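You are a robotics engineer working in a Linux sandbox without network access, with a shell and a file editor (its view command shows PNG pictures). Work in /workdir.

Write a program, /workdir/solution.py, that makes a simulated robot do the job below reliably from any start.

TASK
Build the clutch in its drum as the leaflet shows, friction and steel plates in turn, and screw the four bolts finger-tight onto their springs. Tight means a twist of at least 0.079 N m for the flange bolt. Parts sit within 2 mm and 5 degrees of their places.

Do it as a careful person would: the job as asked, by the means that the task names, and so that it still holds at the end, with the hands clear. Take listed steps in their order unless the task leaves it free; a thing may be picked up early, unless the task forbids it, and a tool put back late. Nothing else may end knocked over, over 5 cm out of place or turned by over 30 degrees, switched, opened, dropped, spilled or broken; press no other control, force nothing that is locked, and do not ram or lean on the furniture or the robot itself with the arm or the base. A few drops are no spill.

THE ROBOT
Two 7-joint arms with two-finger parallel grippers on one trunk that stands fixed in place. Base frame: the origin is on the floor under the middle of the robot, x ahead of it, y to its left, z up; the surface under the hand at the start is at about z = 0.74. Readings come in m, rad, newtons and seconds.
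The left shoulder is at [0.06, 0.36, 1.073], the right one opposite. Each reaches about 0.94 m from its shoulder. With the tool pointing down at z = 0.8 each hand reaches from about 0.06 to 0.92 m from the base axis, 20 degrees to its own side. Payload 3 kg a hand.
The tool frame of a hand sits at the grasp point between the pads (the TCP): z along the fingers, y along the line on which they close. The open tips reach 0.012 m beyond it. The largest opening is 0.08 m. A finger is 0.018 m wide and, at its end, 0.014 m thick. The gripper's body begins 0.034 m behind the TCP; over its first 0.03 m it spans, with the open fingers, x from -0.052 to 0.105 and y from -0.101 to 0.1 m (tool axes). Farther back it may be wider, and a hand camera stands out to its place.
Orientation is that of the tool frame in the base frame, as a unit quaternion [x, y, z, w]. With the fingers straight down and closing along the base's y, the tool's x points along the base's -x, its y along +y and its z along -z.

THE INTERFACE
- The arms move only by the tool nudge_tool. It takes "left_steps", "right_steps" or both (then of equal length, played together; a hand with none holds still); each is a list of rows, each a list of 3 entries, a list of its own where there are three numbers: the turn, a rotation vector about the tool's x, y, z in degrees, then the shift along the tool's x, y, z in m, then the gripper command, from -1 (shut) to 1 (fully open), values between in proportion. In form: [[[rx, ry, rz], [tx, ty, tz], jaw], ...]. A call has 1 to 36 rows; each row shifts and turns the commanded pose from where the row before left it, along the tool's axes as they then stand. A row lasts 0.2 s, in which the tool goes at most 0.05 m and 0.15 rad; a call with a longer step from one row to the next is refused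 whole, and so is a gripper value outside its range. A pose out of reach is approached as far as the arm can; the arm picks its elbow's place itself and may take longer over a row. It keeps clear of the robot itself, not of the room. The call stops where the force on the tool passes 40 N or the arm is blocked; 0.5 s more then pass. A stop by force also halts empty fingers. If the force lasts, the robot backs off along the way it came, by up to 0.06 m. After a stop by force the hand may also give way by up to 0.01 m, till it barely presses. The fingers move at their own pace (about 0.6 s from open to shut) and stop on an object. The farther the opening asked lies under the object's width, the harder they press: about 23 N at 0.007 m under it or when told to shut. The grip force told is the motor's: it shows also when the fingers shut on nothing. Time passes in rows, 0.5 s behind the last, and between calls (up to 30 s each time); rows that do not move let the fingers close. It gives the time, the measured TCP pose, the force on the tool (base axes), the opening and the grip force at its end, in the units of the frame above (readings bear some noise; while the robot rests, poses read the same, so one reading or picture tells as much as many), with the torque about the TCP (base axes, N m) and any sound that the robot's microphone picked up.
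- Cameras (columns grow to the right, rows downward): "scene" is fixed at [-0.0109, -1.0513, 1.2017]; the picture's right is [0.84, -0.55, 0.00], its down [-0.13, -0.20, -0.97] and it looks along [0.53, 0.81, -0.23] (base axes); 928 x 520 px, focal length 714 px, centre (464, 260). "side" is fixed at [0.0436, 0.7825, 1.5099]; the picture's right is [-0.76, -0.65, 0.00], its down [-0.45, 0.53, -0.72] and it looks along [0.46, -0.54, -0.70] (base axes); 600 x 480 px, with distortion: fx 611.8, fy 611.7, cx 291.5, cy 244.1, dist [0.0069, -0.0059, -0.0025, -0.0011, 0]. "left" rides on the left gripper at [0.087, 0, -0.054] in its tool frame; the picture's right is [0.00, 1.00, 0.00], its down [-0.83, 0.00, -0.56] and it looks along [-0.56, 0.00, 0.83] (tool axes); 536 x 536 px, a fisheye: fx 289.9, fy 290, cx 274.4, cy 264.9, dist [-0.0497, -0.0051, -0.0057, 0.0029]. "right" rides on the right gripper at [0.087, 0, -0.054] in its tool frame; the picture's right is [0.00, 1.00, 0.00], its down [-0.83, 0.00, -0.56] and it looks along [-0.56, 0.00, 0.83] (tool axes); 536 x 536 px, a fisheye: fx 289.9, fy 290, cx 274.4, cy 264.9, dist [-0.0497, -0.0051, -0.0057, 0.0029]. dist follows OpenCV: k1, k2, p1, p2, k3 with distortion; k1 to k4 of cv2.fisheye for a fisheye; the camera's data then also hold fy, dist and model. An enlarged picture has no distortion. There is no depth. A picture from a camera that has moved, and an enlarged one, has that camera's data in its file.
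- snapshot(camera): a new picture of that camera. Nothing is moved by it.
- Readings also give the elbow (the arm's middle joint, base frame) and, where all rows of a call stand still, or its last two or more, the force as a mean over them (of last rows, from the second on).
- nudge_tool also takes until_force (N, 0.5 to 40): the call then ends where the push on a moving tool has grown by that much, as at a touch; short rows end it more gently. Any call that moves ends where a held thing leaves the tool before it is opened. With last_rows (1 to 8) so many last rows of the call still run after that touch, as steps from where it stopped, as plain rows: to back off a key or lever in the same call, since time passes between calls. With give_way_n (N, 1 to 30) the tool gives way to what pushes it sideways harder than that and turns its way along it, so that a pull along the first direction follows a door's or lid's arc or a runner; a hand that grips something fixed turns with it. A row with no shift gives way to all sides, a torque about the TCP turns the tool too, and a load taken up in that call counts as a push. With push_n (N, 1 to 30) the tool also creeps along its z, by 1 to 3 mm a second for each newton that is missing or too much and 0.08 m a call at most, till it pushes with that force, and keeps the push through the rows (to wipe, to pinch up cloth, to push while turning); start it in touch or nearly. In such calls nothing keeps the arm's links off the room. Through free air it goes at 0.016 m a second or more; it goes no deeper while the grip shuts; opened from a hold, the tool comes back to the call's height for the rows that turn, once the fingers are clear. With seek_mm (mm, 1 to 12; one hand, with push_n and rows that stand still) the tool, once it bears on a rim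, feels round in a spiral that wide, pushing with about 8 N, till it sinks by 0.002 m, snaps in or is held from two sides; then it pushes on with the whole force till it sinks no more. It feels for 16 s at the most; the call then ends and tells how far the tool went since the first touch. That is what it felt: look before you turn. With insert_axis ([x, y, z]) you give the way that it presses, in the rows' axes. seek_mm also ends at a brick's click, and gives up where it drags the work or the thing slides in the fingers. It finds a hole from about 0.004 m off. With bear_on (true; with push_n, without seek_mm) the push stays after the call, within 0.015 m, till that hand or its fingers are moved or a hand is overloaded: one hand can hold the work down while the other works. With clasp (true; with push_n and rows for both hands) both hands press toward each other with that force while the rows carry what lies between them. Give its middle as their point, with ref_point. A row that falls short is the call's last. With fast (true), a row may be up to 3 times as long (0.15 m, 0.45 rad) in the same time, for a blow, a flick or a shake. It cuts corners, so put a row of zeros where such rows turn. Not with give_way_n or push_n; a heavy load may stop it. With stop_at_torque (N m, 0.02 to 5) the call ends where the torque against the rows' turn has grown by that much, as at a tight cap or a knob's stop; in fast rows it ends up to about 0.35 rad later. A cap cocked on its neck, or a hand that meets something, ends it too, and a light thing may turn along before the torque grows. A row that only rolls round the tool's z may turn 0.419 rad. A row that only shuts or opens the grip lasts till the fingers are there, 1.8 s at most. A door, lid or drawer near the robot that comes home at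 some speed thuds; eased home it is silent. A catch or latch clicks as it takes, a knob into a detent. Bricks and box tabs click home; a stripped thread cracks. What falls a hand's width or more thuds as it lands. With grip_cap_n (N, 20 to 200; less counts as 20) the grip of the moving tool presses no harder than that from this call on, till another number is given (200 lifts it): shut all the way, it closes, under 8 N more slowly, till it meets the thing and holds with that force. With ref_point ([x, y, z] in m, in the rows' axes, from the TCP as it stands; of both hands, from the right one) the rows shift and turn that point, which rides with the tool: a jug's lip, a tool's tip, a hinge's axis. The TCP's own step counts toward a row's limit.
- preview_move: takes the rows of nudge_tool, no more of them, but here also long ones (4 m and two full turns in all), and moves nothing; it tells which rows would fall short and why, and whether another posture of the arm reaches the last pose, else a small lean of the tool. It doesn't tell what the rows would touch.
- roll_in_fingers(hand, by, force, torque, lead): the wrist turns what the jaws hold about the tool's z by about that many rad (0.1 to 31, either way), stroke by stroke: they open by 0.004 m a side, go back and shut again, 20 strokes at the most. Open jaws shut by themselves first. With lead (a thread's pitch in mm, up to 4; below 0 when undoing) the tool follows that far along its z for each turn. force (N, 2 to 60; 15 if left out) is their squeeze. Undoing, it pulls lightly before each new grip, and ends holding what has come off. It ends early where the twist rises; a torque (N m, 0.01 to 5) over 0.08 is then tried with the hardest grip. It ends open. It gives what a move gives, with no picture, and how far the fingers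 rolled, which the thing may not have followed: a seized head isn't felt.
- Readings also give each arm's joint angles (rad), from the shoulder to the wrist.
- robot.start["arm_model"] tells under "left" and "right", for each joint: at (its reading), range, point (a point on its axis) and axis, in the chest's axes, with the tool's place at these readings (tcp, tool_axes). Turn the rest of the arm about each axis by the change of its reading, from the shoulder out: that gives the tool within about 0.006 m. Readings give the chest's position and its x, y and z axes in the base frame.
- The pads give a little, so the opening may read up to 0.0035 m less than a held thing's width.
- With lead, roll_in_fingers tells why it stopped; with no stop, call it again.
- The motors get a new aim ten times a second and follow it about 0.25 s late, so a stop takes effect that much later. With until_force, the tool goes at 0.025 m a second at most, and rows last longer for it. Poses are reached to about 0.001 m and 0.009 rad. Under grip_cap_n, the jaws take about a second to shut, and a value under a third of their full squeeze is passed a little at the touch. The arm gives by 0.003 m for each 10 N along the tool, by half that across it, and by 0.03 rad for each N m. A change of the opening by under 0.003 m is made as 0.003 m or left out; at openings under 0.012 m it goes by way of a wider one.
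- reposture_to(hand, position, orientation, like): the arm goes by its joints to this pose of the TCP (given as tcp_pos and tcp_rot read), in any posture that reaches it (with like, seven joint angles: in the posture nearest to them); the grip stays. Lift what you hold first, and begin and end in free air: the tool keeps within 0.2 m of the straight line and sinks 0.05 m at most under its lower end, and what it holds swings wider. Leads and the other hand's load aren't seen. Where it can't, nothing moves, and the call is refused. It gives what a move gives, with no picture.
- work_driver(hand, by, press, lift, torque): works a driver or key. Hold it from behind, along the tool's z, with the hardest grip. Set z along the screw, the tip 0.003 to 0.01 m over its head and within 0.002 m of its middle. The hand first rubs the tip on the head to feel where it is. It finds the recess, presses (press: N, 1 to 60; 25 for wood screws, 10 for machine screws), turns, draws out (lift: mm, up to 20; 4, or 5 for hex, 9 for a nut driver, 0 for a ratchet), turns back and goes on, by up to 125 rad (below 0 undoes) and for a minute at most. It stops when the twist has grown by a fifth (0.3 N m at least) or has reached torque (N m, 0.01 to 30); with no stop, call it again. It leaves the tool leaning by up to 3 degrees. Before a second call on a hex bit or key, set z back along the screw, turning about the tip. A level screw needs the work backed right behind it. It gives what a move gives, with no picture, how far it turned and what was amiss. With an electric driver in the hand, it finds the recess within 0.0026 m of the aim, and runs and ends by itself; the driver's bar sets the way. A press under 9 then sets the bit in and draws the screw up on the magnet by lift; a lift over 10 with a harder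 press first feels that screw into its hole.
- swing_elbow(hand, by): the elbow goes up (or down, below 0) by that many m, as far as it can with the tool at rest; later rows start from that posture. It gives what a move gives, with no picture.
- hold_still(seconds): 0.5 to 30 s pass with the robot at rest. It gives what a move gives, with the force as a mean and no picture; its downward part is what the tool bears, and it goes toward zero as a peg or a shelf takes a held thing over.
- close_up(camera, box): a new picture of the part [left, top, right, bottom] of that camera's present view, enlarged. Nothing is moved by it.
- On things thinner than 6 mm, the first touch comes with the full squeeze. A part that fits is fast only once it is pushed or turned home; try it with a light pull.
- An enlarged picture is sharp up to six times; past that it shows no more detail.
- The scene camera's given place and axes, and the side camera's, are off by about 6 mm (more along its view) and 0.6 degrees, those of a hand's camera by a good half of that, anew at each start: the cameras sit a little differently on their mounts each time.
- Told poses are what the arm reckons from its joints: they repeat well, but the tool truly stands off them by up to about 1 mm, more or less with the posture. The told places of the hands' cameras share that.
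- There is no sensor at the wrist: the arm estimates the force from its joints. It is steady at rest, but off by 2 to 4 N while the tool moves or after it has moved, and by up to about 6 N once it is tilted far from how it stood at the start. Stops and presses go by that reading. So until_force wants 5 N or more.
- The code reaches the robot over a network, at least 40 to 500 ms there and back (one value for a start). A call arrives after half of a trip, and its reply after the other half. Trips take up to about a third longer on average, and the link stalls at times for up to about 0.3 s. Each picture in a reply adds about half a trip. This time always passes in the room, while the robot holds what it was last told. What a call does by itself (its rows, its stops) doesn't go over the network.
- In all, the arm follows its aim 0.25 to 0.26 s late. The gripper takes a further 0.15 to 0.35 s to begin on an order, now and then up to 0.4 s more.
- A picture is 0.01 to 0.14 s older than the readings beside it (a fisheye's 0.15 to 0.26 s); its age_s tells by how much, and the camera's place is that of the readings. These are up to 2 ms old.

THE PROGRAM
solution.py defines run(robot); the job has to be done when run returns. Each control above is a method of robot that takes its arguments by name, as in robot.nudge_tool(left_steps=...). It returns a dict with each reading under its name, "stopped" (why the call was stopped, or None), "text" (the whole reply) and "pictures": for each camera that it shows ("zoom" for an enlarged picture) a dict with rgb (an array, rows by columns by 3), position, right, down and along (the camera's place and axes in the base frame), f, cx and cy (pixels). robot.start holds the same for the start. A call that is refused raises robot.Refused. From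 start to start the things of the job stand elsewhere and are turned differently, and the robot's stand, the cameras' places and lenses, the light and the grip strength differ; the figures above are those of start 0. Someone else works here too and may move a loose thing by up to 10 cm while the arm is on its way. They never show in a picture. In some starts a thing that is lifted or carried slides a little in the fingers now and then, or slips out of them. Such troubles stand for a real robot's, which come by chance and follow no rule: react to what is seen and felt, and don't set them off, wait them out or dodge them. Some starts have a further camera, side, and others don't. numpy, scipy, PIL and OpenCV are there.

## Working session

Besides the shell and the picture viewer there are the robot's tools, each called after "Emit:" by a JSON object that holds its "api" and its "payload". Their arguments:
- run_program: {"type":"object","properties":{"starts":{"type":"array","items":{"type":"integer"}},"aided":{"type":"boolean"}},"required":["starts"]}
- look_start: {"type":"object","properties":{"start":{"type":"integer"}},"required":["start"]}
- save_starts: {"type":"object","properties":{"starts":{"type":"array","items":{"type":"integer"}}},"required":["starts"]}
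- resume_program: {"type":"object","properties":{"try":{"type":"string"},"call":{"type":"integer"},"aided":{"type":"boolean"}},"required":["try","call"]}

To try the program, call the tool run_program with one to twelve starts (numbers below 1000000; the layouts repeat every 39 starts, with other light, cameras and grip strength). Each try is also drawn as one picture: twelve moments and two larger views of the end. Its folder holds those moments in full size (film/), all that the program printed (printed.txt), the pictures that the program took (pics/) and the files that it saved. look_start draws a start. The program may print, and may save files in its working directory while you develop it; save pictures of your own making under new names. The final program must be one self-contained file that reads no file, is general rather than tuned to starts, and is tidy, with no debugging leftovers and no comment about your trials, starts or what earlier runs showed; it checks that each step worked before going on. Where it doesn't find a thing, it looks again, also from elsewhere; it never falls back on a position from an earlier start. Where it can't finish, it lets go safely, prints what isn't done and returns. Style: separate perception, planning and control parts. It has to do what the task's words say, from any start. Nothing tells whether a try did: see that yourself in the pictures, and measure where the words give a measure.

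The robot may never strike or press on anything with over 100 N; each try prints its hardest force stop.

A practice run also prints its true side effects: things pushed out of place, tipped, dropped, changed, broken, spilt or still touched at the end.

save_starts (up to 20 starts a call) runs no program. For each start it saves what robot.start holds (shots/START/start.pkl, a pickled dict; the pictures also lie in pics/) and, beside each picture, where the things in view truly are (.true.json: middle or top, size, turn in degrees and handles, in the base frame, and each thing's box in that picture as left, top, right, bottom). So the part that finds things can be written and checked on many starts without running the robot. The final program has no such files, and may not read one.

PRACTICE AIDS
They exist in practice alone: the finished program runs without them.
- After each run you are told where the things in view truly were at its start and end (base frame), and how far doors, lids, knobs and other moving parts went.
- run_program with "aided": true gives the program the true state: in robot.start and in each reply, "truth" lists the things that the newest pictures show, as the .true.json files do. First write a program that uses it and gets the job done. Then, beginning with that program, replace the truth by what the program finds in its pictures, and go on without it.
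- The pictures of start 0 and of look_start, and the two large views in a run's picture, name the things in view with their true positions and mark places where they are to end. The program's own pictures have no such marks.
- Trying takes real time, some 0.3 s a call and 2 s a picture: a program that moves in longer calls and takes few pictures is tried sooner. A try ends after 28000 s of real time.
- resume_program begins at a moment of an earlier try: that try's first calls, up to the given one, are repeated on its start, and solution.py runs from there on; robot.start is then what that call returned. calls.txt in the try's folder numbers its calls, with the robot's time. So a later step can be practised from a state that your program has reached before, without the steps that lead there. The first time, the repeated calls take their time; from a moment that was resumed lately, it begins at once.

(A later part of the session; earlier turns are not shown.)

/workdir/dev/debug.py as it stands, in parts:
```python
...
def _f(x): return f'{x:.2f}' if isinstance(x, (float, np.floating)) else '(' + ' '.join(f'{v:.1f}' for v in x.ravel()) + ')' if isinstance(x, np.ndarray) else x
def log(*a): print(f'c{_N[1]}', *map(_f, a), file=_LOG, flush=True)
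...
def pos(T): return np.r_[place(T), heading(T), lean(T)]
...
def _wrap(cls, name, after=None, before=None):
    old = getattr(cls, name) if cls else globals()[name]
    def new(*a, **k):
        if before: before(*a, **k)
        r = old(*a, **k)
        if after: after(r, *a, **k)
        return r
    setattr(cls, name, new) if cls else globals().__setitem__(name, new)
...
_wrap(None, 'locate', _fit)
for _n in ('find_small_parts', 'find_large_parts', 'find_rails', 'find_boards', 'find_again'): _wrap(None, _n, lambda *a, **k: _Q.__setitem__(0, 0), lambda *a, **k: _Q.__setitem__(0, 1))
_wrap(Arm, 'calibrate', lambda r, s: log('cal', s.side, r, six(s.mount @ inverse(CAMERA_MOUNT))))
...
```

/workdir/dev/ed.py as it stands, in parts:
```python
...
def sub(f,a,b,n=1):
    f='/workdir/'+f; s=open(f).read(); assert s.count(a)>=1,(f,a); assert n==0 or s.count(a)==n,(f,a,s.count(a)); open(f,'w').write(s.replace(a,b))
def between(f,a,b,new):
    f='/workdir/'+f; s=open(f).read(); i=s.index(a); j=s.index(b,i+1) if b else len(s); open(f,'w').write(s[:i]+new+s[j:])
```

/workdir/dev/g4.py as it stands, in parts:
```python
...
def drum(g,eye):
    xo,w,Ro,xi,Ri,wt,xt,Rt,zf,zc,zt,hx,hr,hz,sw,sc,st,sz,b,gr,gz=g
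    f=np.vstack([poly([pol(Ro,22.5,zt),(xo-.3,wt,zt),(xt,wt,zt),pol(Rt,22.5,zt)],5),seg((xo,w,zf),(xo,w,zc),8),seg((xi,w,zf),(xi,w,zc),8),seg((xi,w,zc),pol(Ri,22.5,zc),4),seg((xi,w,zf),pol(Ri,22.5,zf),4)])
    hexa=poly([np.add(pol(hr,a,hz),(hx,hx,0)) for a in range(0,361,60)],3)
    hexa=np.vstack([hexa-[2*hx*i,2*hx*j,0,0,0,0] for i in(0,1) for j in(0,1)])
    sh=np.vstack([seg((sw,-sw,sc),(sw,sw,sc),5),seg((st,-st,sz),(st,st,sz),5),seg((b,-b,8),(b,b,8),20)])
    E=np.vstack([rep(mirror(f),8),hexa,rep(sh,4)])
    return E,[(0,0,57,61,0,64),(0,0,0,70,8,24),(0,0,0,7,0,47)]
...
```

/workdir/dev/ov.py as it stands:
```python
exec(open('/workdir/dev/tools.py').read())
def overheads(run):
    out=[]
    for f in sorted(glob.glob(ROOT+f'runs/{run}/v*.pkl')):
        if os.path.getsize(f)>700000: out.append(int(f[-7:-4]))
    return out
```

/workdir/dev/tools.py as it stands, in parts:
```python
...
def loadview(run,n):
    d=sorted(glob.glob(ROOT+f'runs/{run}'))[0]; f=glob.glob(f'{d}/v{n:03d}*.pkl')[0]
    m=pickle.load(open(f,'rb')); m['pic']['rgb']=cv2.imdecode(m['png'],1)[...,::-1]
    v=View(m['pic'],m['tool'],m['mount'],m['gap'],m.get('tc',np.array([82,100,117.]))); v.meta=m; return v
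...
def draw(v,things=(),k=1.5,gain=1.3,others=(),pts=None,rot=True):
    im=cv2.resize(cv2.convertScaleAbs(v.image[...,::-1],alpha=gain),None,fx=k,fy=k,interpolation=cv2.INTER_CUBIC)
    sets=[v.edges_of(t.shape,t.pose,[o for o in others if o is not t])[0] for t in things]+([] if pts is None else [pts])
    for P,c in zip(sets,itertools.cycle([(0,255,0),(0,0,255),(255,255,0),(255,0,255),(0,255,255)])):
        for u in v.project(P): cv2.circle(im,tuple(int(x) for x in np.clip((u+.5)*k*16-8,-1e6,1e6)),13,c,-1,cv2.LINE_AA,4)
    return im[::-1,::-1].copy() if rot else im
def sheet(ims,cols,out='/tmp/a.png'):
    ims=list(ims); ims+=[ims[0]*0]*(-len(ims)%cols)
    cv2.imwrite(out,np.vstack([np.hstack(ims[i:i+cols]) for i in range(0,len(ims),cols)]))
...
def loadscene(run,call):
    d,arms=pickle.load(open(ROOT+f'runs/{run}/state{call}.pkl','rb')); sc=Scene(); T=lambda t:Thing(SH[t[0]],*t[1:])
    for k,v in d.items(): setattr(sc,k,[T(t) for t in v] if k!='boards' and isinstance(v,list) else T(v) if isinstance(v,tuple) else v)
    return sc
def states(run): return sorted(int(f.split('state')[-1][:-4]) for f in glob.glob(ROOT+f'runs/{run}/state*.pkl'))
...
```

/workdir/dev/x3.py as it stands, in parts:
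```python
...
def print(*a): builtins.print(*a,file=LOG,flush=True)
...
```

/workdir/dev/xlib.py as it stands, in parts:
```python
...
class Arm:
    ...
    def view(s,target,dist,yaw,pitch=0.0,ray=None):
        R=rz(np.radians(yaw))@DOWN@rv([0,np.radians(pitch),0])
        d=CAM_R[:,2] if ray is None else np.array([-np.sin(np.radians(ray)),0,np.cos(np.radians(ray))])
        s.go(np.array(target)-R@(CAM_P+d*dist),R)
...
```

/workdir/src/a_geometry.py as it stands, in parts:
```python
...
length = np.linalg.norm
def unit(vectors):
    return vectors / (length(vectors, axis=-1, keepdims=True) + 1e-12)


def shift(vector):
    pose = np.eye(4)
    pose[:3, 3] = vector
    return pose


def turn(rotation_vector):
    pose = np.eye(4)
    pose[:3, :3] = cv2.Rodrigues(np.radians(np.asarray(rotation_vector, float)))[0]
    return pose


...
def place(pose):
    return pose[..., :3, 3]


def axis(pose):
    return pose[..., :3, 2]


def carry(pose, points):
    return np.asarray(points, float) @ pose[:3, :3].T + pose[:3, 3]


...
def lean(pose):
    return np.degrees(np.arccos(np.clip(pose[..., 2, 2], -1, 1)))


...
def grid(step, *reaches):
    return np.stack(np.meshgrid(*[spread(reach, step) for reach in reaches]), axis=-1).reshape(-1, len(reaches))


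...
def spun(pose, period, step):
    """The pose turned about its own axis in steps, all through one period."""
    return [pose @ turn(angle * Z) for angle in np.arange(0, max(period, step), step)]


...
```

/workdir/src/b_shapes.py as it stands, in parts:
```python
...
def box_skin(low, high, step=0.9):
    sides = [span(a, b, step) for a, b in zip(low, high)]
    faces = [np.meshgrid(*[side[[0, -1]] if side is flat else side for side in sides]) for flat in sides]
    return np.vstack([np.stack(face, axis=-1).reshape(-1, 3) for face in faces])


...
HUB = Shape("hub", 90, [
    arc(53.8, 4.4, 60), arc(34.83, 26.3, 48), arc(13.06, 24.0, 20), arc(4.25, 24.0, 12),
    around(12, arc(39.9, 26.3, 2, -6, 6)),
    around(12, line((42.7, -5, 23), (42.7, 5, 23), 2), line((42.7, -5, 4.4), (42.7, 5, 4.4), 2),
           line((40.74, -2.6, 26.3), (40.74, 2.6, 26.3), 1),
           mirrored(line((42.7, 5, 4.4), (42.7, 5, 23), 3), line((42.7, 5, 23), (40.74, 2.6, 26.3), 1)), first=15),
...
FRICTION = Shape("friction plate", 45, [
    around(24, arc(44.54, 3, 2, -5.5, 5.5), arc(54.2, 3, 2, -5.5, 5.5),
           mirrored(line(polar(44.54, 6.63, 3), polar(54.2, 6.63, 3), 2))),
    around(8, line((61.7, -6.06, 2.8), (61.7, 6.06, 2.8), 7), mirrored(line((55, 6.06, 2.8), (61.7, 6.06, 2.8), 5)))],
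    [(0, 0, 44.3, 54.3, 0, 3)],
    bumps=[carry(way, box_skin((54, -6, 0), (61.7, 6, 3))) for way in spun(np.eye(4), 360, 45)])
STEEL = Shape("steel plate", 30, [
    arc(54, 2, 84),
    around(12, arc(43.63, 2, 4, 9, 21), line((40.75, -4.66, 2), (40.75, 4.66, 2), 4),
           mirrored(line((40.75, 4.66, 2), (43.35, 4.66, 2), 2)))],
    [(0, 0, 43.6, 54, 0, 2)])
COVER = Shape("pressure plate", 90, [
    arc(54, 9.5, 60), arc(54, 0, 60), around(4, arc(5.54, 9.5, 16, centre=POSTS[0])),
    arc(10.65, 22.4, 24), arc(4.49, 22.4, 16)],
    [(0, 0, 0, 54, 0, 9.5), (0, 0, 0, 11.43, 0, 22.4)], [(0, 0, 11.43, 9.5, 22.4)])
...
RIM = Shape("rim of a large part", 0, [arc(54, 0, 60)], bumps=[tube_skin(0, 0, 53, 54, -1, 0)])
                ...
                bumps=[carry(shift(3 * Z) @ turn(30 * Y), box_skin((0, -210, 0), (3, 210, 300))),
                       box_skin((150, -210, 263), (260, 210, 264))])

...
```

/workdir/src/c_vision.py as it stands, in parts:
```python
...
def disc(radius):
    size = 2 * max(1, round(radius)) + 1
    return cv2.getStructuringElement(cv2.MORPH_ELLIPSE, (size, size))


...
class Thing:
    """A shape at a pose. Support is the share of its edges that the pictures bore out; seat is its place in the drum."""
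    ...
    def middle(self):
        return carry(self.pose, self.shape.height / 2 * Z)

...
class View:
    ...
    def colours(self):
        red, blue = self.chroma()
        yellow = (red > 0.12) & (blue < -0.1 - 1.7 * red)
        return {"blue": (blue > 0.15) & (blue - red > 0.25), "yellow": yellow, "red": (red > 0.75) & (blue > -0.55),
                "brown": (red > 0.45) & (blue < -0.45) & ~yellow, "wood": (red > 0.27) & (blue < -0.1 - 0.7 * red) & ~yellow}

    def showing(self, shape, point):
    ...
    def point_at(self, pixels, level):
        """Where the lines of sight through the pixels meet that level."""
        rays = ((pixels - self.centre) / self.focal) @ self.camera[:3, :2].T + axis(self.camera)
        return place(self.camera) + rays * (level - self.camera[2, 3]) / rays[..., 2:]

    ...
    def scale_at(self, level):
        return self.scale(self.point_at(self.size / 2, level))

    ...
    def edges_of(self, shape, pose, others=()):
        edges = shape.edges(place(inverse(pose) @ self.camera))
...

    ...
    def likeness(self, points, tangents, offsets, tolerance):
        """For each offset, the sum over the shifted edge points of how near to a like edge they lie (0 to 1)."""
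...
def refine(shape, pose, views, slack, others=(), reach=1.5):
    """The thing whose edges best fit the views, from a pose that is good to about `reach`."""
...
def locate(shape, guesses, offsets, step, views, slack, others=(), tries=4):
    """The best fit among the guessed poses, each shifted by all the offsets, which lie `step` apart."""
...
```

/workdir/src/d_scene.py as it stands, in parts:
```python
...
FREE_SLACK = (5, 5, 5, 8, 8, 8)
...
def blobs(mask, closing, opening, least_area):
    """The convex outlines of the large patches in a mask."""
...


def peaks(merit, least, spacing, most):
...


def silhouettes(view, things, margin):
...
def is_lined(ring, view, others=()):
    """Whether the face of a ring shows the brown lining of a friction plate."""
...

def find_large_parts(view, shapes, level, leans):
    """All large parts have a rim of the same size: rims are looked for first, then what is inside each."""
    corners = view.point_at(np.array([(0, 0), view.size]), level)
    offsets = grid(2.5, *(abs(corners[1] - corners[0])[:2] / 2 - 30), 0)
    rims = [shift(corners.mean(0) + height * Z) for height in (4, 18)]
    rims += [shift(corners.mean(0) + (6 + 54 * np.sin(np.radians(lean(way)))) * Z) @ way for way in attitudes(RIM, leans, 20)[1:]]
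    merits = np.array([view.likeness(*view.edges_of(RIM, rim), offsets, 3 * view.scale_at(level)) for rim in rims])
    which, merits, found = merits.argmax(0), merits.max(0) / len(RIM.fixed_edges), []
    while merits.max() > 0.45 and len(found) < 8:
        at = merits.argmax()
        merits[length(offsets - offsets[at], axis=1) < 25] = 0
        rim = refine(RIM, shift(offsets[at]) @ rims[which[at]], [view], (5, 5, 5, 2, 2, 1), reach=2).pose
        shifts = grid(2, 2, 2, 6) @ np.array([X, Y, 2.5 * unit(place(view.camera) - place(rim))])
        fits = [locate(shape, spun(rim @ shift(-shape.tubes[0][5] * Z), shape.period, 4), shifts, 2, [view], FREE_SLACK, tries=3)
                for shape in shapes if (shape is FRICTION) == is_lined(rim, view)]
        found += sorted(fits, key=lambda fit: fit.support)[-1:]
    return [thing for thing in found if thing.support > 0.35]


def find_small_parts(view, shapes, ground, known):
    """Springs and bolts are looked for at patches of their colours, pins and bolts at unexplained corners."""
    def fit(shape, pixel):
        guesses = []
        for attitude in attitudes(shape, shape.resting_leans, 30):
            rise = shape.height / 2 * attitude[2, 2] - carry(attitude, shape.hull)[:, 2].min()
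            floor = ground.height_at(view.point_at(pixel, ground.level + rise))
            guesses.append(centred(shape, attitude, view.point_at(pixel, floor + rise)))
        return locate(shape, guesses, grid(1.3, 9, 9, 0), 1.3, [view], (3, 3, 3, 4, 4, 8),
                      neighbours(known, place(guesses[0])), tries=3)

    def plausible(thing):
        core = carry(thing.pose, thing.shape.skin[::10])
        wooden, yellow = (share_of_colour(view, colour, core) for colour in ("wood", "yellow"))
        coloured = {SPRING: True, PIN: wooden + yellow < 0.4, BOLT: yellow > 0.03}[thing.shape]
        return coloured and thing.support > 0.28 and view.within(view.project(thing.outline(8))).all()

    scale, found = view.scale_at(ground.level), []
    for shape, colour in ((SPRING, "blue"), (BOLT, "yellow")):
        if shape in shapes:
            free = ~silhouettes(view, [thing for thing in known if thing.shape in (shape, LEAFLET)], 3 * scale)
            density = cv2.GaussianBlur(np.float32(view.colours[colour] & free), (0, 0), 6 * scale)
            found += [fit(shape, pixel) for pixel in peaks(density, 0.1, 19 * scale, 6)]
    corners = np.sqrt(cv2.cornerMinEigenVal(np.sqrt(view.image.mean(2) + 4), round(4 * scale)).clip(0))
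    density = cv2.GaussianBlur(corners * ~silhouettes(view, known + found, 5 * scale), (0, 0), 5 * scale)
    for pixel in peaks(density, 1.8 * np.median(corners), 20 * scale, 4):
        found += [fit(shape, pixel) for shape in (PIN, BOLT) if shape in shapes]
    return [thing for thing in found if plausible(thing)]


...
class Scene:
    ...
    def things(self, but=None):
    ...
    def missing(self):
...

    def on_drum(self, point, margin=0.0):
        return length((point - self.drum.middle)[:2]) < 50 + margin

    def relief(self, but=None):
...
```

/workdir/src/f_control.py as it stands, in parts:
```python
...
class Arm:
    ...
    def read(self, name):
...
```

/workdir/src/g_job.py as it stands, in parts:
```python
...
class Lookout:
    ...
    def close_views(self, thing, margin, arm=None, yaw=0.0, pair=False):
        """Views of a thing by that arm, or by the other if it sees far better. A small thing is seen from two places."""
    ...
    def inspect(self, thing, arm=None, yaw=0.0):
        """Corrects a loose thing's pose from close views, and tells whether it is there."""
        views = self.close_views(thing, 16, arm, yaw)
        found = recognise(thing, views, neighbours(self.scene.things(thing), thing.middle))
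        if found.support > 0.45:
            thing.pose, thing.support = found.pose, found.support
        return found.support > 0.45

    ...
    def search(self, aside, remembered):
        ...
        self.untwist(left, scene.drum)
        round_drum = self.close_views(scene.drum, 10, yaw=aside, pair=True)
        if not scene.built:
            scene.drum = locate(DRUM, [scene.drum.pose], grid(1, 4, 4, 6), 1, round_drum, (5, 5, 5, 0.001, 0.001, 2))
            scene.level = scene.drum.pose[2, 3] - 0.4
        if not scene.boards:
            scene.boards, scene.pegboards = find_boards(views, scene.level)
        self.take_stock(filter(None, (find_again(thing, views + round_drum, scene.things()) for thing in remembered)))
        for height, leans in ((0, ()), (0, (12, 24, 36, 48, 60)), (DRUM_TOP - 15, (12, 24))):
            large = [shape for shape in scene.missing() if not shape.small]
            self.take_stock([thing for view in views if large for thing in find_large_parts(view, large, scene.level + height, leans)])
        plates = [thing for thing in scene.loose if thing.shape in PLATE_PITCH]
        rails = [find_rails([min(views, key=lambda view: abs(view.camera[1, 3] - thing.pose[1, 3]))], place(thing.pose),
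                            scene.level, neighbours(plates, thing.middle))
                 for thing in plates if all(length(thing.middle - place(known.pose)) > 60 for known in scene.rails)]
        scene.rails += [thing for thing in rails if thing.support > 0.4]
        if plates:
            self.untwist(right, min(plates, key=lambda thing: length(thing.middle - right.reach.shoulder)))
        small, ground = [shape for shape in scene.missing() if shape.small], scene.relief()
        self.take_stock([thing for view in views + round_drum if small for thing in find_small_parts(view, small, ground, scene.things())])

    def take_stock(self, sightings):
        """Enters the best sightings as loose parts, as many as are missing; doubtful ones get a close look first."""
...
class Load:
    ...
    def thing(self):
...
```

View /tmp/a.png

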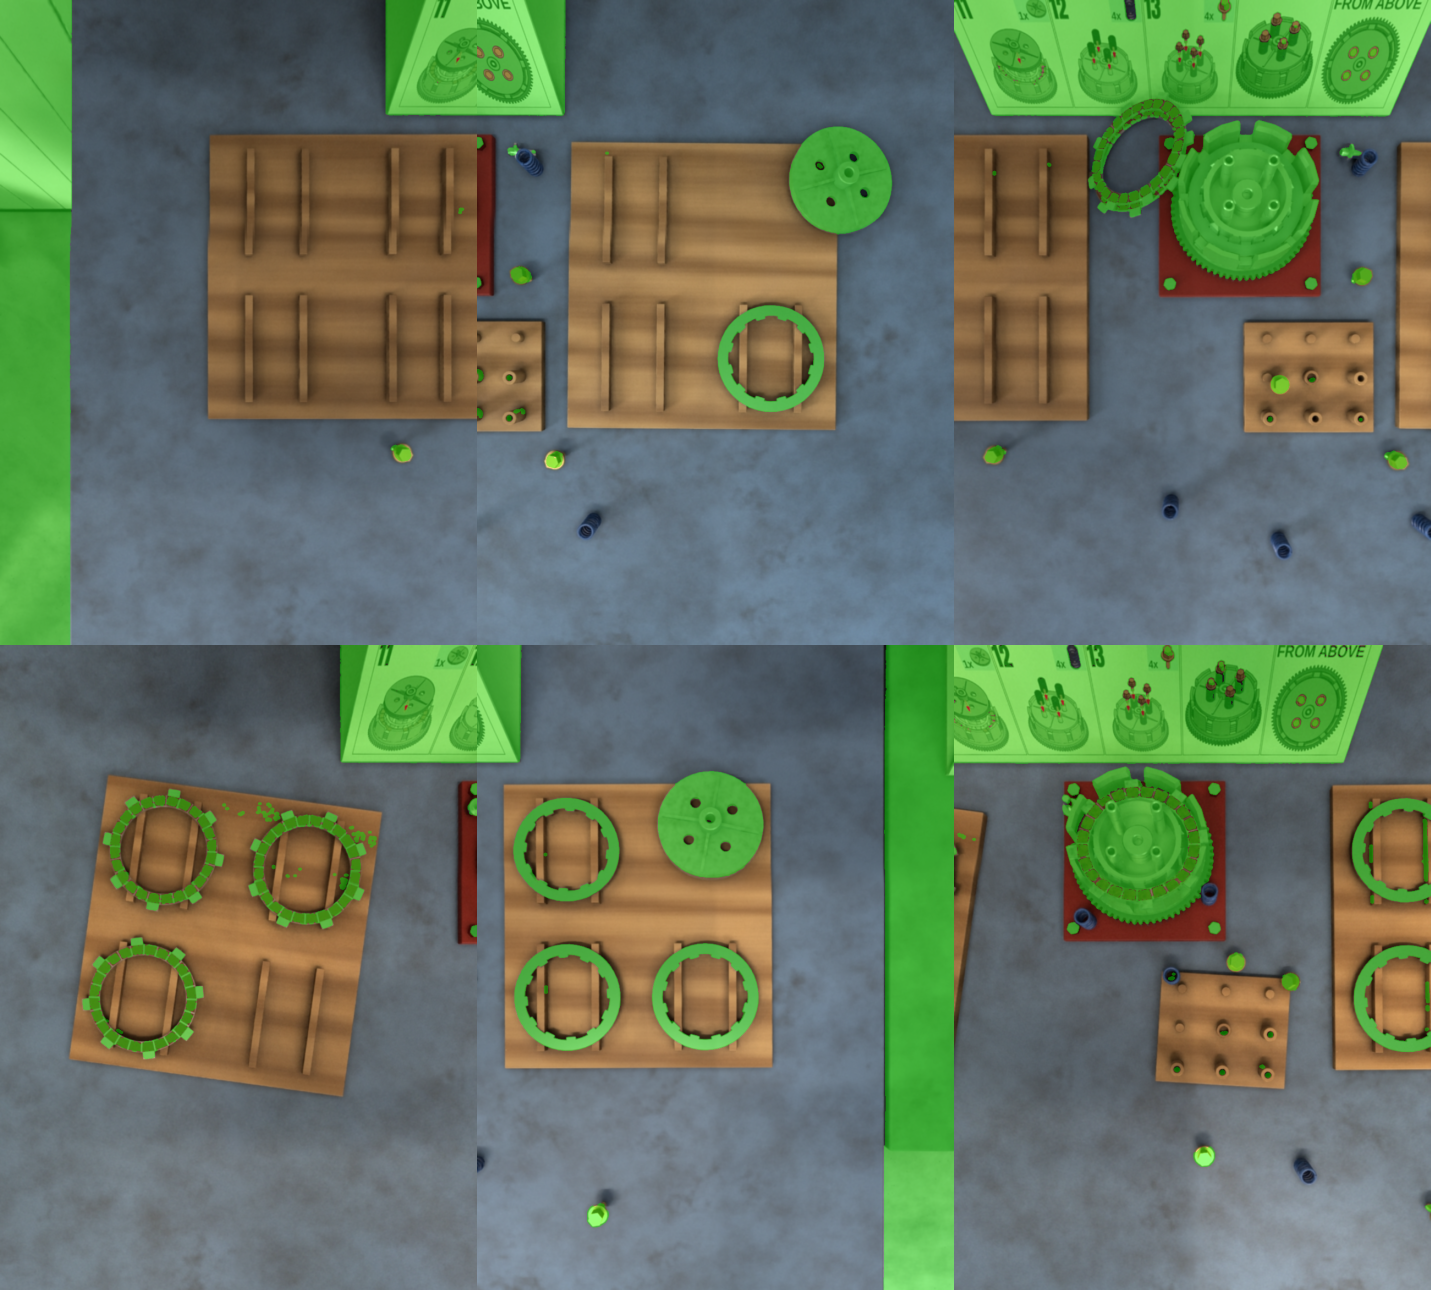

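```bash
cd /workdir && cat dev/ed.py && cat > /tmp/e.py <<'EOF'
exec(open('/workdir/dev/ed.py').read())
f='src/d_scene.py'
s=open(f).read()
a=s.index('def find_large_parts'); b=s.index('def find_small_parts')
s=s[:a]+'''def find_large_parts(views, shapes, rims, offsets, tries):
    """All large parts have a rim of the same size: rims are looked for first, then what is inside each."""
    merits = np.array([sum(view.likeness(*view.edges_of(RIM, rim), offsets, 3 * view.scale(place(rim))) for view in views) for rim in rims])
    which, merits, fits, found = merits.argmax(0), merits.max(0) / len(RIM.fixed_edges) / len(views), [], []
    while merits.max() > 0.4 and len(fits) < tries:
        at = merits.argmax()
        merits[length(offsets - offsets[at], axis=1) < 7] = 0
        fits.append(refine(RIM, shift(offsets[at]) @ rims[which[at]], views, (5, 5, 5, 2 * len(views), 2 * len(views), 1), reach=2))
    fits.sort(key=lambda fit: fit.support)
    while fits and fits[-1].support > 0.25 and len(found) < 8:
        rim = fits.pop().pose
        fits = [fit for fit in fits if length(place(fit.pose - rim)) + 54 * length(axis(fit.pose - rim)) > 8]
        shifts = grid(2, 2, 2, 6 * (len(views) == 1)) @ np.array([X, Y, 2.5 * unit(place(views[0].camera) - place(rim))])
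        parts = [locate(shape, spun(rim @ shift(-shape.tubes[0][5] * Z), shape.period, 4), shifts, 2, views, FREE_SLACK, tries=3)
                 for shape in shapes if (shape is FRICTION) == is_lined(rim, views[0])]
        found += sorted(parts, key=lambda part: part.support)[-1:]
    return [thing for thing in found if thing.support > 0.35]


def find_level_parts(view, shapes, level):
    """Large parts that lie level, anywhere in a view from above."""
    corners = view.point_at(np.array([(0, 0), view.size]), level)
    rims = [shift(corners.mean(0) + height * Z) for height in (4, 18)]
    return find_large_parts([view], shapes, rims, grid(2.5, *(abs(corners[1] - corners[0])[:2] / 2 - 30), 0), 40)


def find_leaning_parts(views, shapes, spot):
    """Large parts in any attitude, round a spot that the views show from close by."""
    ways = [turn(way) for way in grid(8, 72, 72, 0) if length(way) < 74]
    return find_large_parts(views, shapes, shift(spot) @ ways, grid(3, 48, 48, 12) * (1, 1, 3), 60)


def find_strays(view, level, known):
    """Spots on the table where something large lies that is not among the known things."""
    scale, table = view.scale_at(level), np.zeros(view.size[::-1], np.uint8)
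    cv2.fillPoly(table, blobs(~view.colours["metal"], 1, 10 * scale, (200 * scale) ** 2), 1)
    strange = cv2.morphologyEx(table & (view.colours["metal"] | view.colours["brown"]), cv2.MORPH_OPEN, disc(2 * scale))
    density = cv2.GaussianBlur(np.float32(strange & ~silhouettes(view, known, 5 * scale)), (0, 0), 40 * scale)
    return [view.point_at(pixel, level + 35) for pixel in peaks(density, 0.05, 70 * scale, 3)]


'''+s[b:]
open(f,'w').write(s)
sub('src/c_vision.py','''        return {"blue": (blue > 0.15) & (blue - red > 0.25), "yellow": yellow, "red": (red > 0.75) & (blue > -0.55),
                "brown": (red > 0.45) & (blue < -0.45) & ~yellow, "wood": (red > 0.27) & (blue < -0.1 - 0.7 * red) & ~yellow}
''','''        wood, paint = (red > 0.27) & (blue < -0.1 - 0.7 * red) & ~yellow, (red > 0.75) & (blue > -0.55)
        return {"blue": (blue > 0.15) & (blue - red > 0.25), "yellow": yellow, "red": paint, "wood": wood,
                "brown": (red > 0.45) & (blue < -0.45) & ~yellow, "metal": (red - blue > 0.2) & ~wood & ~paint}
''')
sub('src/b_shapes.py','''                       box_skin((150, -210, 263), (260, 210, 264))])''','''                       box_skin((150, -210, 263), (260, 210, 264)), box_skin((0, -210, 2), (200, 210, 3))])''')
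EOF
python /tmp/e.py; grep -n "SETBACK\|SURVEY" runs/021_start4/log.txt | cut -c1-260; grep -n "SETBACK\|SURVEY" runs/021_start10/log.txt | cut -c1-200; python - <<'EOF'
exec(open('/workdir/dev/ov.py').read())
for r in (4,10): print(states(f'021_start{r}'))
EOF
```

```text
import re
def sub(f,a,b,n=1):
    f='/workdir/'+f; s=open(f).read(); assert s.count(a)>=1,(f,a); assert n==0 or s.count(a)==n,(f,a,s.count(a)); open(f,'w').write(s.replace(a,b))
def between(f,a,b,new):
    f='/workdir/'+f; s=open(f).read(); i=s.index(a); j=s.index(b,i+1) if b else len(s); open(f,'w').write(s[:i]+new+s[j:])
15:c58 SURVEY level 740.43 rails 7 ste(596,-138,L0,0.87) fri(605,329,L0,0.86) ste(595,-278,L0,0.86) fri(757,330,L0,0.85) ste(748,-139,L2,0.80) hub(574,174,L0,0.72) fri(757,480,L1,0.66) fri(606,478,L0,0.55) pre(780,-350,L1,0.51) spr(423,-93,L2,0.84) spr(798,-27
101:c207 SETBACK the left arm did not arrive: stopped in row 21 (left hand): the held thing left the tool; the commanded pose is now the measured one
142:c350 SURVEY level 740.43 rails 7 ste(595,-277,L0,0.86) fri(757,331,L0,0.86) pre(780,-351,L8,0.79) spr(423,-92,L5,0.83) bol(680,-24,L0,0.80) spr(444,171,L1,0.78) bol(492,-59,L2,0.77) spr(404,58,L1,0.76) bol(570,62,L0,0.72) bol(499,350,L1,0.69) spr(798,-28,L
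150:c358 SETBACK the left arm did not arrive: stopped in row 16 (left hand): the held thing left the tool; the commanded pose is now the measured one
161:c461 SURVEY level 740.43 rails 7 ste(594,-277,L0,0.81) pre(781,-351,L4,0.57) fri(800,205,L29,0.84) spr(421,-91,L1,0.82) spr(405,58,L1,0.78) bol(491,-58,L1,0.75) bol(678,-23,L0,0.74) bol(499,350,L1,0.74) spr(800,-29,L2,0.73) spr(445,172,L1,0.73) bol(571,62,
163:c461 SETBACK a friction plate is nowhere to be seen
15:c57 SURVEY level 739.82 rails 7 ste(601,-209,L0,0.85) fri(585,471,L0,0.85) fri(735,450,L2,0.83) ste(600,-69,L0,0.80) pre(780,-215,L0,0.78) ste(753,-67,L0,0.77) hub(528,274,L0,0.73) fri(756,596,L2,0
31:c86 SETBACK the left arm did not arrive: stopped in row 6 (left hand): the held thing left the tool; the commanded pose is now the measured one
36:c123 SURVEY level 740.14 rails 7 fri(584,468,L0,0.88) fri(604,615,L0,0.87) fri(733,449,L2,0.83) ste(603,-69,L0,0.81) ste(603,-209,L0,0.80) pre(780,-215,L0,0.77) hub(530,278,L0,0.75) ste(755,-65,L1,
57:c156 SETBACK the left arm did not arrive: stopped in row 24 (left hand): the held thing left the tool; the commanded pose is now the measured one
68:c260 SURVEY level 740.14 rails 7 fri(604,615,L0,0.86) fri(734,449,L2,0.84) ste(603,-211,L0,0.83) ste(750,-66,L1,0.82) ste(599,-68,L0,0.82) pre(780,-215,L0,0.78) fri(757,599,L1,0.66) lif(799,275,L0,
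70:c260 SETBACK a friction plate is nowhere to be seen
78:c357 SURVEY level 740.14 rails 7 ste(599,-68,L0,0.84) fri(735,448,L2,0.83) ste(600,-208,L0,0.81) pre(779,-215,L0,0.80) ste(751,-68,L3,0.77) fri(754,596,L1,0.58) fri(605,617,L0,0.55) lif(798,275,L0,
80:c357 SETBACK a friction plate is nowhere to be seen
[58, 81, 105, 145, 170, 196, 350, 461]
[57, 123, 145, 260, 357]
```

```bash
cd /workdir && python - <<'EOF'
exec(open('/workdir/dev/ed.py').read())
sub('src/b_shapes.py','box_skin((0, -210, 2), (200, 210, 3))','box_skin((0, -210, 2), (200, 210, 3), 4)')
EOF
cat > /tmp/t2.py <<'EOF'
exec(open('/workdir/dev/ov.py').read())
ims=[]
for r,call,ns in ((4,461,(188,237)),(10,260,(98,148)),(4,350,(93,160))):
    run=f'021_start{r}'; sc=loadscene(run,call)
    sc.loose=[t for t in sc.loose if not t.shape.small and lean(t.pose)<15]
    for n in ns:
        t=time.time()
        for k in (n-14,n-7,n): print(k,[np.round(s) for s in find_strays(loadview(run,k),sc.level,sc.things())])
        print('t',time.time()-t); t=time.time()
        vs=[loadview(run,n+1),loadview(run,n+2)]
        spots=find_strays(loadview(run,n),sc.level,sc.things())+[carry(sc.drum.pose,80*Z)]
        allf=[]
        for s in spots:
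            f=find_leaning_parts(vs,[FRICTION],s); allf+=f
            print(np.round(s),[(np.round(pos(x.pose)),round(x.support,2)) for x in f],time.time()-t); t=time.time()
        ims.append(cv2.resize(draw(vs[0],allf,1),(560,560)))
sheet(ims,3)
EOF
python /tmp/t2.py
```

```text
174 []
181 [array([ 682., -217.,  775.])]
188 [array([769., 218., 775.]), array([803., 164., 775.]), array([828., 241., 775.])]
t 1.7321193218231201
[769. 218. 775.] [(array([804., 202., 764.,  16.,  33.]), np.float64(0.47)), (array([797., 204., 771.,  16.,  33.]), np.float64(0.38))] 18.29468083381653
[803. 164. 775.] [(array([803., 202., 765.,  16.,  33.]), np.float64(0.46))] 16.435010194778442
[828. 241. 775.] [(array([858., 199., 745.,  11.,  41.]), np.float64(0.49)), (array([869., 201., 735.,  12.,  41.]), np.float64(0.49)), (array([803., 202., 764.,  16.,  33.]), np.float64(0.45)), (array([810., 202., 757.,  16.,  34.]), np.float64(0.35))] 17.188557386398315
[747. 100. 821.] [] 15.051445245742798
223 []
230 []
237 [array([769., 213., 775.]), array([809., 163., 775.]), array([829., 236., 775.])]
t 1.9149692058563232
[769. 213. 775.] [(array([799., 202., 766.,  16.,  35.]), np.float64(0.42))] 14.607620000839233
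[809. 163. 775.] [] 8.832581043243408
[829. 236. 775.] [(array([804., 202., 764.,  16.,  32.]), np.float64(0.47))] 11.44049620628357
[747. 100. 821.] [] 9.979767084121704
84 []
91 []
98 [array([757., 374., 775.])]
t 1.2093605995178223
[757. 374. 775.] [] 8.910299301147461
[747. 201. 821.] [(array([739., 198., 805.,   7.,   6.]), np.float64(0.86)), (array([737., 200., 798.,   8.,  16.]), np.float64(0.36)), (array([742., 191., 782.,   8.,  16.]), np.float64(0.38))] 10.026064395904541
134 []
141 []
148 []
t 1.0277118682861328
[747. 201. 821.] [(array([739., 198., 804.,   7.,   6.]), np.float64(0.83)), (array([740., 198., 802.,   8.,   5.]), np.float64(0.68))] 12.837099075317383
79 []
86 []
93 [array([770., 214., 775.]), array([832., 198., 775.]), array([784., 152., 775.])]
t 1.5952324867248535
[770. 214. 775.] [(array([795., 204., 770.,   4.,  27.]), np.float64(0.53))] 16.172919273376465
[832. 198. 775.] [(array([794., 205., 771.,   4.,  27.]), np.float64(0.51))] 10.779094457626343
[784. 152. 775.] [] 12.224669933319092
[747. 100. 821.] [] 11.29777979850769
146 []
153 []
160 [array([767., 222., 775.]), array([804., 170., 775.]), array([830., 230., 775.])]
t 1.3866820335388184
[767. 222. 775.] [(array([796., 202., 764.,   3.,  31.]), np.float64(0.47)), (array([795., 206., 773.,  44.,  28.]), np.float64(0.39))] 12.747509956359863
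[804. 170. 775.] [(array([797., 202., 765.,   0.,  33.]), np.float64(0.43))] 10.108166933059692
[830. 230. 775.] [(array([797., 202., 765.,   0.,  32.]), np.float64(0.45)), (array([791., 205., 772.,   4.,  27.]), np.float64(0.53))] 14.269654512405396
[747. 100. 821.] [] 11.862385988235474
```

View /tmp/a.png

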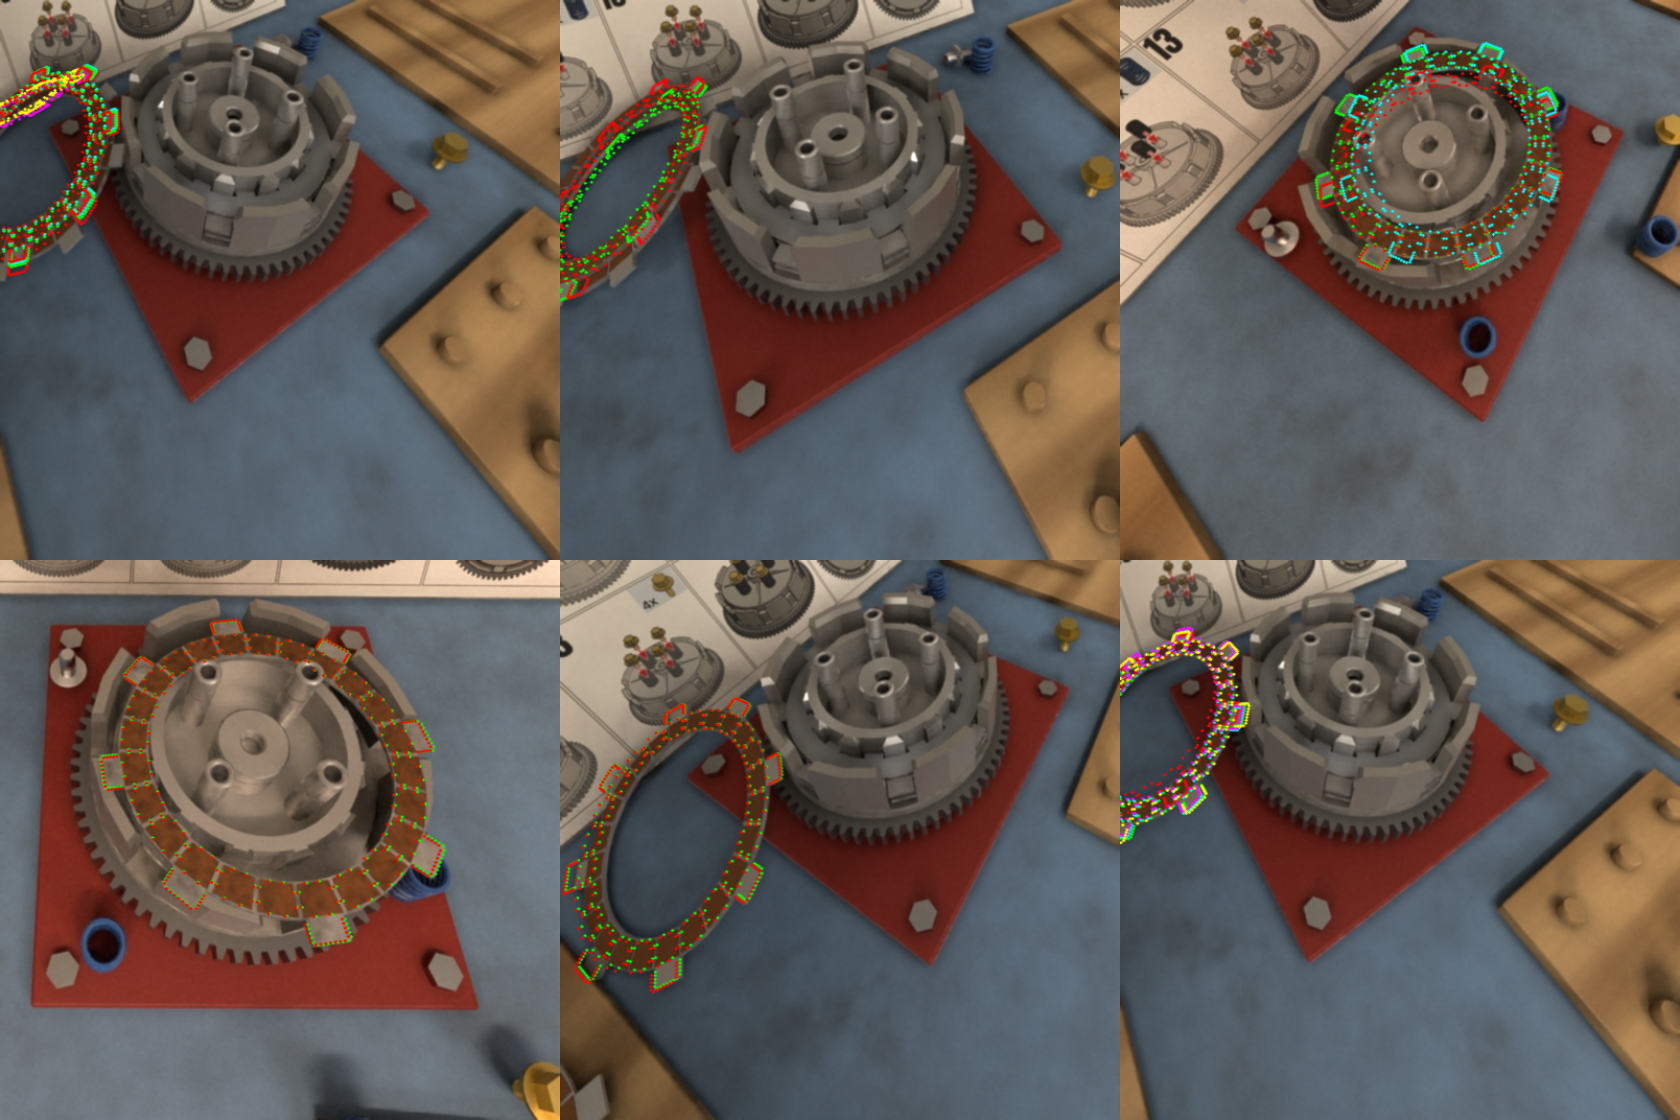

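```bash
cd /workdir && python - <<'EOF'
exec(open('/workdir/dev/ed.py').read())
sub('src/d_scene.py','peaks(density, 0.05, 70 * scale, 3)','peaks(density, 0.05, 110 * scale, 3)')
between('src/g_job.py','        for height, leans in ((0, ()),','        plates = [thing','''        self.take_stock([thing for view in views if scene.lacks(small=False)
                         for thing in find_level_parts(view, scene.lacks(small=False), scene.level)])
        if scene.lacks(small=False):
            spots = [spot for view in views for spot in find_strays(view, scene.level, scene.things())]
            sights = [(self.close_views(Thing(RIM, shift(spot)), 55, yaw=aside, pair=True), spot) for spot in spots]
            self.take_stock([thing for pair, spot in sights + [(round_drum, carry(scene.drum.pose, 80 * Z))]
                             for thing in find_leaning_parts(pair, scene.lacks(small=False), spot)])
''')
sub('src/g_job.py','''        small, ground = [shape for shape in scene.missing() if shape.small], scene.relief()''','''        small, ground = scene.lacks(small=True), scene.relief()''')
sub('src/d_scene.py','''    def on_drum(self''','''    def lacks(self, small):
        return [shape for shape in self.missing() if shape.small == small]

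    def on_drum(self''')
sub('src/g_job.py','views = self.close_views(thing, 16, arm, yaw)','views = self.close_views(thing, 16, arm, yaw, pair=lean(thing.pose) > 3)')
sub('dev/debug.py',"('find_small_parts', 'find_large_parts',","('find_small_parts', 'find_large_parts',")
EOF
cat >> dev/debug.py <<'EOF'
_wrap(None, 'find_strays', lambda r, v, *a: r and log('  strays', v.n, *r))
_wrap(None, 'find_leaning_parts', lambda r, vs, sh, spot: log('  leaning', [v.n for v in vs], spot, *[f'{t.shape.name[:3]}{_f(pos(t.pose))}{t.support:.2f}' for t in r]))
EOF
cat > /tmp/t3.py <<'EOF'
exec(open('/workdir/dev/ov.py').read())
for r in (4,5,9,10,11,13,26,37):
    run=f'021_start{r}'; sc=loadscene(run,states(run)[0]); t=time.time(); out=[]
    for n in (10,21,28):
        out+=find_level_parts(loadview(run,n),[HUB,FRICTION,STEEL,COVER],sc.level)
    print(r,f'{time.time()-t:.0f}s',*[f'{x.shape.name[:3]}({x.middle[0]:.0f},{x.middle[1]:.0f},{x.middle[2]:.0f},L{lean(x.pose):.0f},{x.support:.2f})' for x in sorted(out,key=lambda x:-x.support)])
EOF
python /tmp/t3.py
```

```text
4 15s ste(596,-138,756,L0,0.87) fri(605,329,760,L0,0.86) ste(595,-278,756,L0,0.86) fri(757,330,759,L0,0.86) fri(606,331,759,L0,0.85) fri(757,332,760,L1,0.84) ste(748,-139,757,L2,0.80) ste(748,-139,757,L2,0.80) hub(574,174,765,L0,0.72) fri(757,480,758,L1,0.66) fri(606,478,759,L0,0.54) pre(780,-350,757,L1,0.51) pre(780,-350,756,L3,0.47) ste(608,481,723,L3,0.36)
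5 16s fri(657,381,759,L0,0.84) ste(582,-99,758,L0,0.81) fri(807,382,759,L0,0.81) ste(582,-99,758,L0,0.81) ste(583,-240,758,L0,0.80) ste(734,-98,755,L2,0.78) ste(734,-98,755,L2,0.77) hub(633,227,766,L0,0.69) hub(633,227,766,L0,0.69) pre(817,-275,756,L4,0.62) fri(807,529,760,L0,0.57) pre(816,-275,756,L3,0.56) fri(657,528,759,L0,0.55)
9 15s fri(592,360,759,L0,0.86) fri(592,360,759,L0,0.86) fri(745,361,758,L1,0.86) fri(593,363,759,L0,0.86) ste(606,-276,757,L0,0.81) ste(606,-135,757,L0,0.81) fri(743,358,762,L2,0.81) ste(758,-135,757,L1,0.80) ste(758,-135,757,L1,0.80) fri(594,510,759,L5,0.75) hub(580,189,764,L0,0.68) fri(745,509,759,L1,0.56) pre(823,-313,755,L2,0.54) fri(744,362,755,L2,0.51) pre(821,-312,757,L2,0.50) pre(819,-311,756,L1,0.45)
10 12s fri(585,471,759,L0,0.85) ste(601,-209,758,L0,0.85) fri(735,450,757,L2,0.83) ste(600,-69,758,L0,0.80) ste(600,-69,758,L0,0.80) ste(601,-69,757,L0,0.79) ste(601,-69,757,L0,0.79) pre(780,-215,759,L0,0.78) ste(753,-67,756,L0,0.77) ste(752,-67,758,L1,0.74) hub(528,274,763,L0,0.73) hub(528,274,763,L0,0.73) fri(756,596,756,L2,0.64) ste(760,-74,741,L2,0.56) fri(605,617,759,L0,0.56) ste(762,-62,735,L2,0.38) pre(783,-218,756,L2,0.36) ste(523,274,735,L1,0.35)
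11 15s fri(647,433,759,L0,0.86) fri(650,581,758,L0,0.85) fri(802,578,758,L0,0.83) fri(799,431,758,L0,0.83) ste(635,-180,758,L0,0.81) ste(640,-39,758,L0,0.80) ste(640,-39,757,L0,0.80) ste(791,-45,756,L0,0.77) pre(781,-272,757,L7,0.77) pre(781,-272,757,L7,0.76) hub(617,268,762,L0,0.74) hub(617,268,762,L0,0.73) ste(641,-41,755,L0,0.73) ste(791,-45,757,L0,0.72) ste(791,-45,757,L0,0.72) pre(781,-273,757,L4,0.66)
13 17s fri(643,602,760,L0,0.83) fri(640,455,760,L0,0.82) fri(793,600,759,L0,0.82) fri(791,453,759,L0,0.80) ste(656,-174,757,L0,0.74) ste(656,-34,758,L0,0.71) hub(626,281,764,L0,0.71) ste(656,-34,757,L0,0.70) hub(626,281,763,L0,0.70) pre(831,-204,762,L1,0.68) ste(808,-35,757,L0,0.66) ste(808,-35,757,L0,0.66) ste(655,-36,756,L0,0.65) ste(655,-36,756,L0,0.64) ste(808,-35,757,L0,0.62) ste(809,-36,754,L1,0.57)
26 16s fri(679,411,759,L0,0.84) fri(670,558,758,L0,0.83) fri(528,402,758,L0,0.81) fri(519,549,759,L1,0.80) ste(597,-238,756,L0,0.73) ste(599,-97,757,L0,0.73) ste(750,-101,758,L1,0.73) ste(750,-101,758,L1,0.73) ste(599,-97,757,L0,0.72) hub(575,224,763,L0,0.72) pre(805,-309,753,L5,0.61) pre(807,-309,749,L3,0.53)
37 17s fri(556,545,759,L0,0.88) fri(552,397,759,L0,0.88) fri(707,540,760,L2,0.85) ste(655,-226,757,L0,0.80) ste(655,-85,757,L0,0.80) ste(655,-85,757,L0,0.80) ste(807,-85,756,L0,0.77) ste(807,-85,756,L0,0.77) pre(838,-282,759,L0,0.75) pre(838,-282,759,L0,0.74) hub(624,225,765,L0,0.73) fri(703,394,761,L1,0.63)
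```

```bash
cd /workdir && python - <<'EOF'
exec(open('/workdir/dev/ed.py').read())
f='src/d_scene.py'
sub(f,'rims, offsets, tries):','rims, offsets, spacing):')
sub(f,'len(fits) < tries:','len(fits) < 60:')
sub(f,'axis=1) < 7] = 0','axis=1) < spacing] = 0')
sub(f,'/ 2 - 30), 0), 40)','/ 2 - 30), 0), 25)')
sub(f,'* (1, 1, 3), 60)','* (1, 1, 3), 7)')
EOF
cat dev/simplan.py; ls runs | tail -32 | tr '\n' ' '; (time python dev/simplan.py 021_start4 021_start10 021_start11 021_start26 > /tmp/sp1.txt) 2>&1 | grep real & (time python dev/simplan.py 021_start5 021_start9 021_start13 021_start37 > /tmp/sp2.txt) 2>&1 | grep real; wait; cat /tmp/sp1.txt /tmp/sp2.txt
```

```text
exec(open('/workdir/dev/tools.py').read())
R=reaches()
def simulate(sc,name):
    out=[]; t00=time.process_time()
    while not sc.built and (t:=plan_ahead(sc,R,[])): out.append('AHEAD '+tell(t)); t.thing.pose=t.goal
    out.append(f'{time.process_time()-t00:.0f}s')
    for shape in ORDER[len(sc.built):]:
        things=[t for t in sc.loose if t.shape is shape]
        for k in range(6):
            t0=time.process_time(); t=things and plan_next(things,sc,R,[]); dt=time.process_time()-t0
            if not t or t.cost>9 and shape.small: out.append(tell(t)+f' {dt:.0f}s')
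            if not t: print(name,*out,shape.name,sep=' | '); return
            if t.to_seat:
                sc.loose.remove(t.thing); sc.built.append(built_in(shape,inverse(sc.drum.pose)@t.goal,sc)); break
            t.thing.pose=t.goal
    print(name,*out,f'{time.process_time()-t00:.0f}s',sep=' | ')
if __name__=='__main__':
  for a in sys.argv[1:]:
    run,_,c=a.partition(':'); simulate(loadscene(run,c or states(run)[0]),a)
013_start3 013_start31 013_start37 013_start4 013_start5 013_start9 014_start0 015_start3 016_start0 017_start0 018_start10 018_start11 018_start13 018_start15 018_start20 018_start26 018_start3 018_start31 018_start37 018_start4 018_start5 018_start9 019_start9 020_start9 021_start10 021_start11 021_start13 021_start26 021_start37 021_start4 021_start5 021_start9 real	3m31.038s
real	3m47.494s
021_start4 | 22s | spr(798,-27,L1) l c12.4 g2.4 w16 -30/16->0/15 rest0 11s | lif(812,-16,L108) l c41.3 g20.9 w19 150/15->-120/15 rest108 11s | lif(382,-20,L108) l c27.1 g8.6 w18 4/38->30/18 rest52 3s | 66s
021_start10 | 4s | bol(618,52,L160) l c27.8 g15.7 w19 -40/0->20/0 rest160 9s | bol(378,-79,L160) l c27.5 g15.7 w19 -40/0->-10/0 rest160 8s | bol(378,-80,L160) l c27.4 g15.7 w19 -10/0->-10/0 rest160 8s | bol(378,-80,L160) l c27.4 g15.7 w19 -10/0->-10/0 rest160 9s | bol(378,-80,L160) l c27.4 g15.7 w19 -10/0->-10/0 rest160 9s | bol(378,-80,L160) l c27.4 g15.7 w19 -10/0->-10/0 rest160 9s | 73s
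021_start11 | AHEAD spr(832,126,L2) l c14.9 g5.4 w16 -60/7->0/5 rest0 | 43s | lif(696,118,L77) l c32.5 g10.4 w8 19/7->-120/18 rest52 8s | lif(381,61,L52) r c11.4 g0.0 w8 60/52->0/0 rest0 3s | spr(803,305,L90) l c13.1 g6.5 w16 91/40->-90/50 seat 2s | bol(670,49,L112) l c29.3 g15.7 w19 -90/0->-0/0 rest112 5s | bol(435,41,L112) l c19.5 g7.8 w19 -11/52->-90/60 seat 1s | 74s
021_start26 | 1s | bol(529,-6,L68) l c14.3 g7.9 w19 -88/38->45/30 seat 1s | 13s
021_start5 | AHEAD spr(864,192,L0) l c20.3 g6.2 w16 30/10->0/10 rest0 | 36s | lif(819,38,L1) r c16.2 g2.9 w8 50/30->-30/30 rest0 4s | spr(751,260,L89) l c13.0 g6.7 w16 88/34->-90/55 seat 3s | 55s
021_start9 | 19s | spr(788,205,L91) l c43.0 g25.8 w23 -60/30->30/30 rest91 11s | spr(400,-160,L91) l c11.3 g6.2 w16 -0/46->-90/45 seat 2s | 44s
021_start13 | 2s | spr(860,80,L1) l c9.7 g3.1 w16 150/20->-135/20 seat 2s | bol(623,61,L162) l c28.0 g15.7 w19 -80/0->10/0 rest162 11s | bol(439,-1,L162) l c27.7 g15.7 w19 10/0->10/0 rest162 9s | bol(439,-1,L162) l c27.7 g15.7 w19 10/0->10/0 rest162 11s | bol(439,-1,L162) l c27.7 g15.7 w19 10/0->10/0 rest162 9s | bol(439,-1,L162) l c27.7 g15.7 w19 10/0->10/0 rest162 9s | bol(439,-1,L162) l c27.7 g15.7 w19 10/0->10/0 rest162 9s | 74s
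021_start37 | AHEAD spr(789,45,L90) l c31.9 g16.7 w17 -90/0->-0/0 rest90 | 20s | spr(380,-100,L90) l c10.3 g5.8 w16 -1/50->45/40 seat 2s | bol(834,26,L0) l c11.3 g3.1 w12 139/20->-135/20 seat 1s | 35s
```

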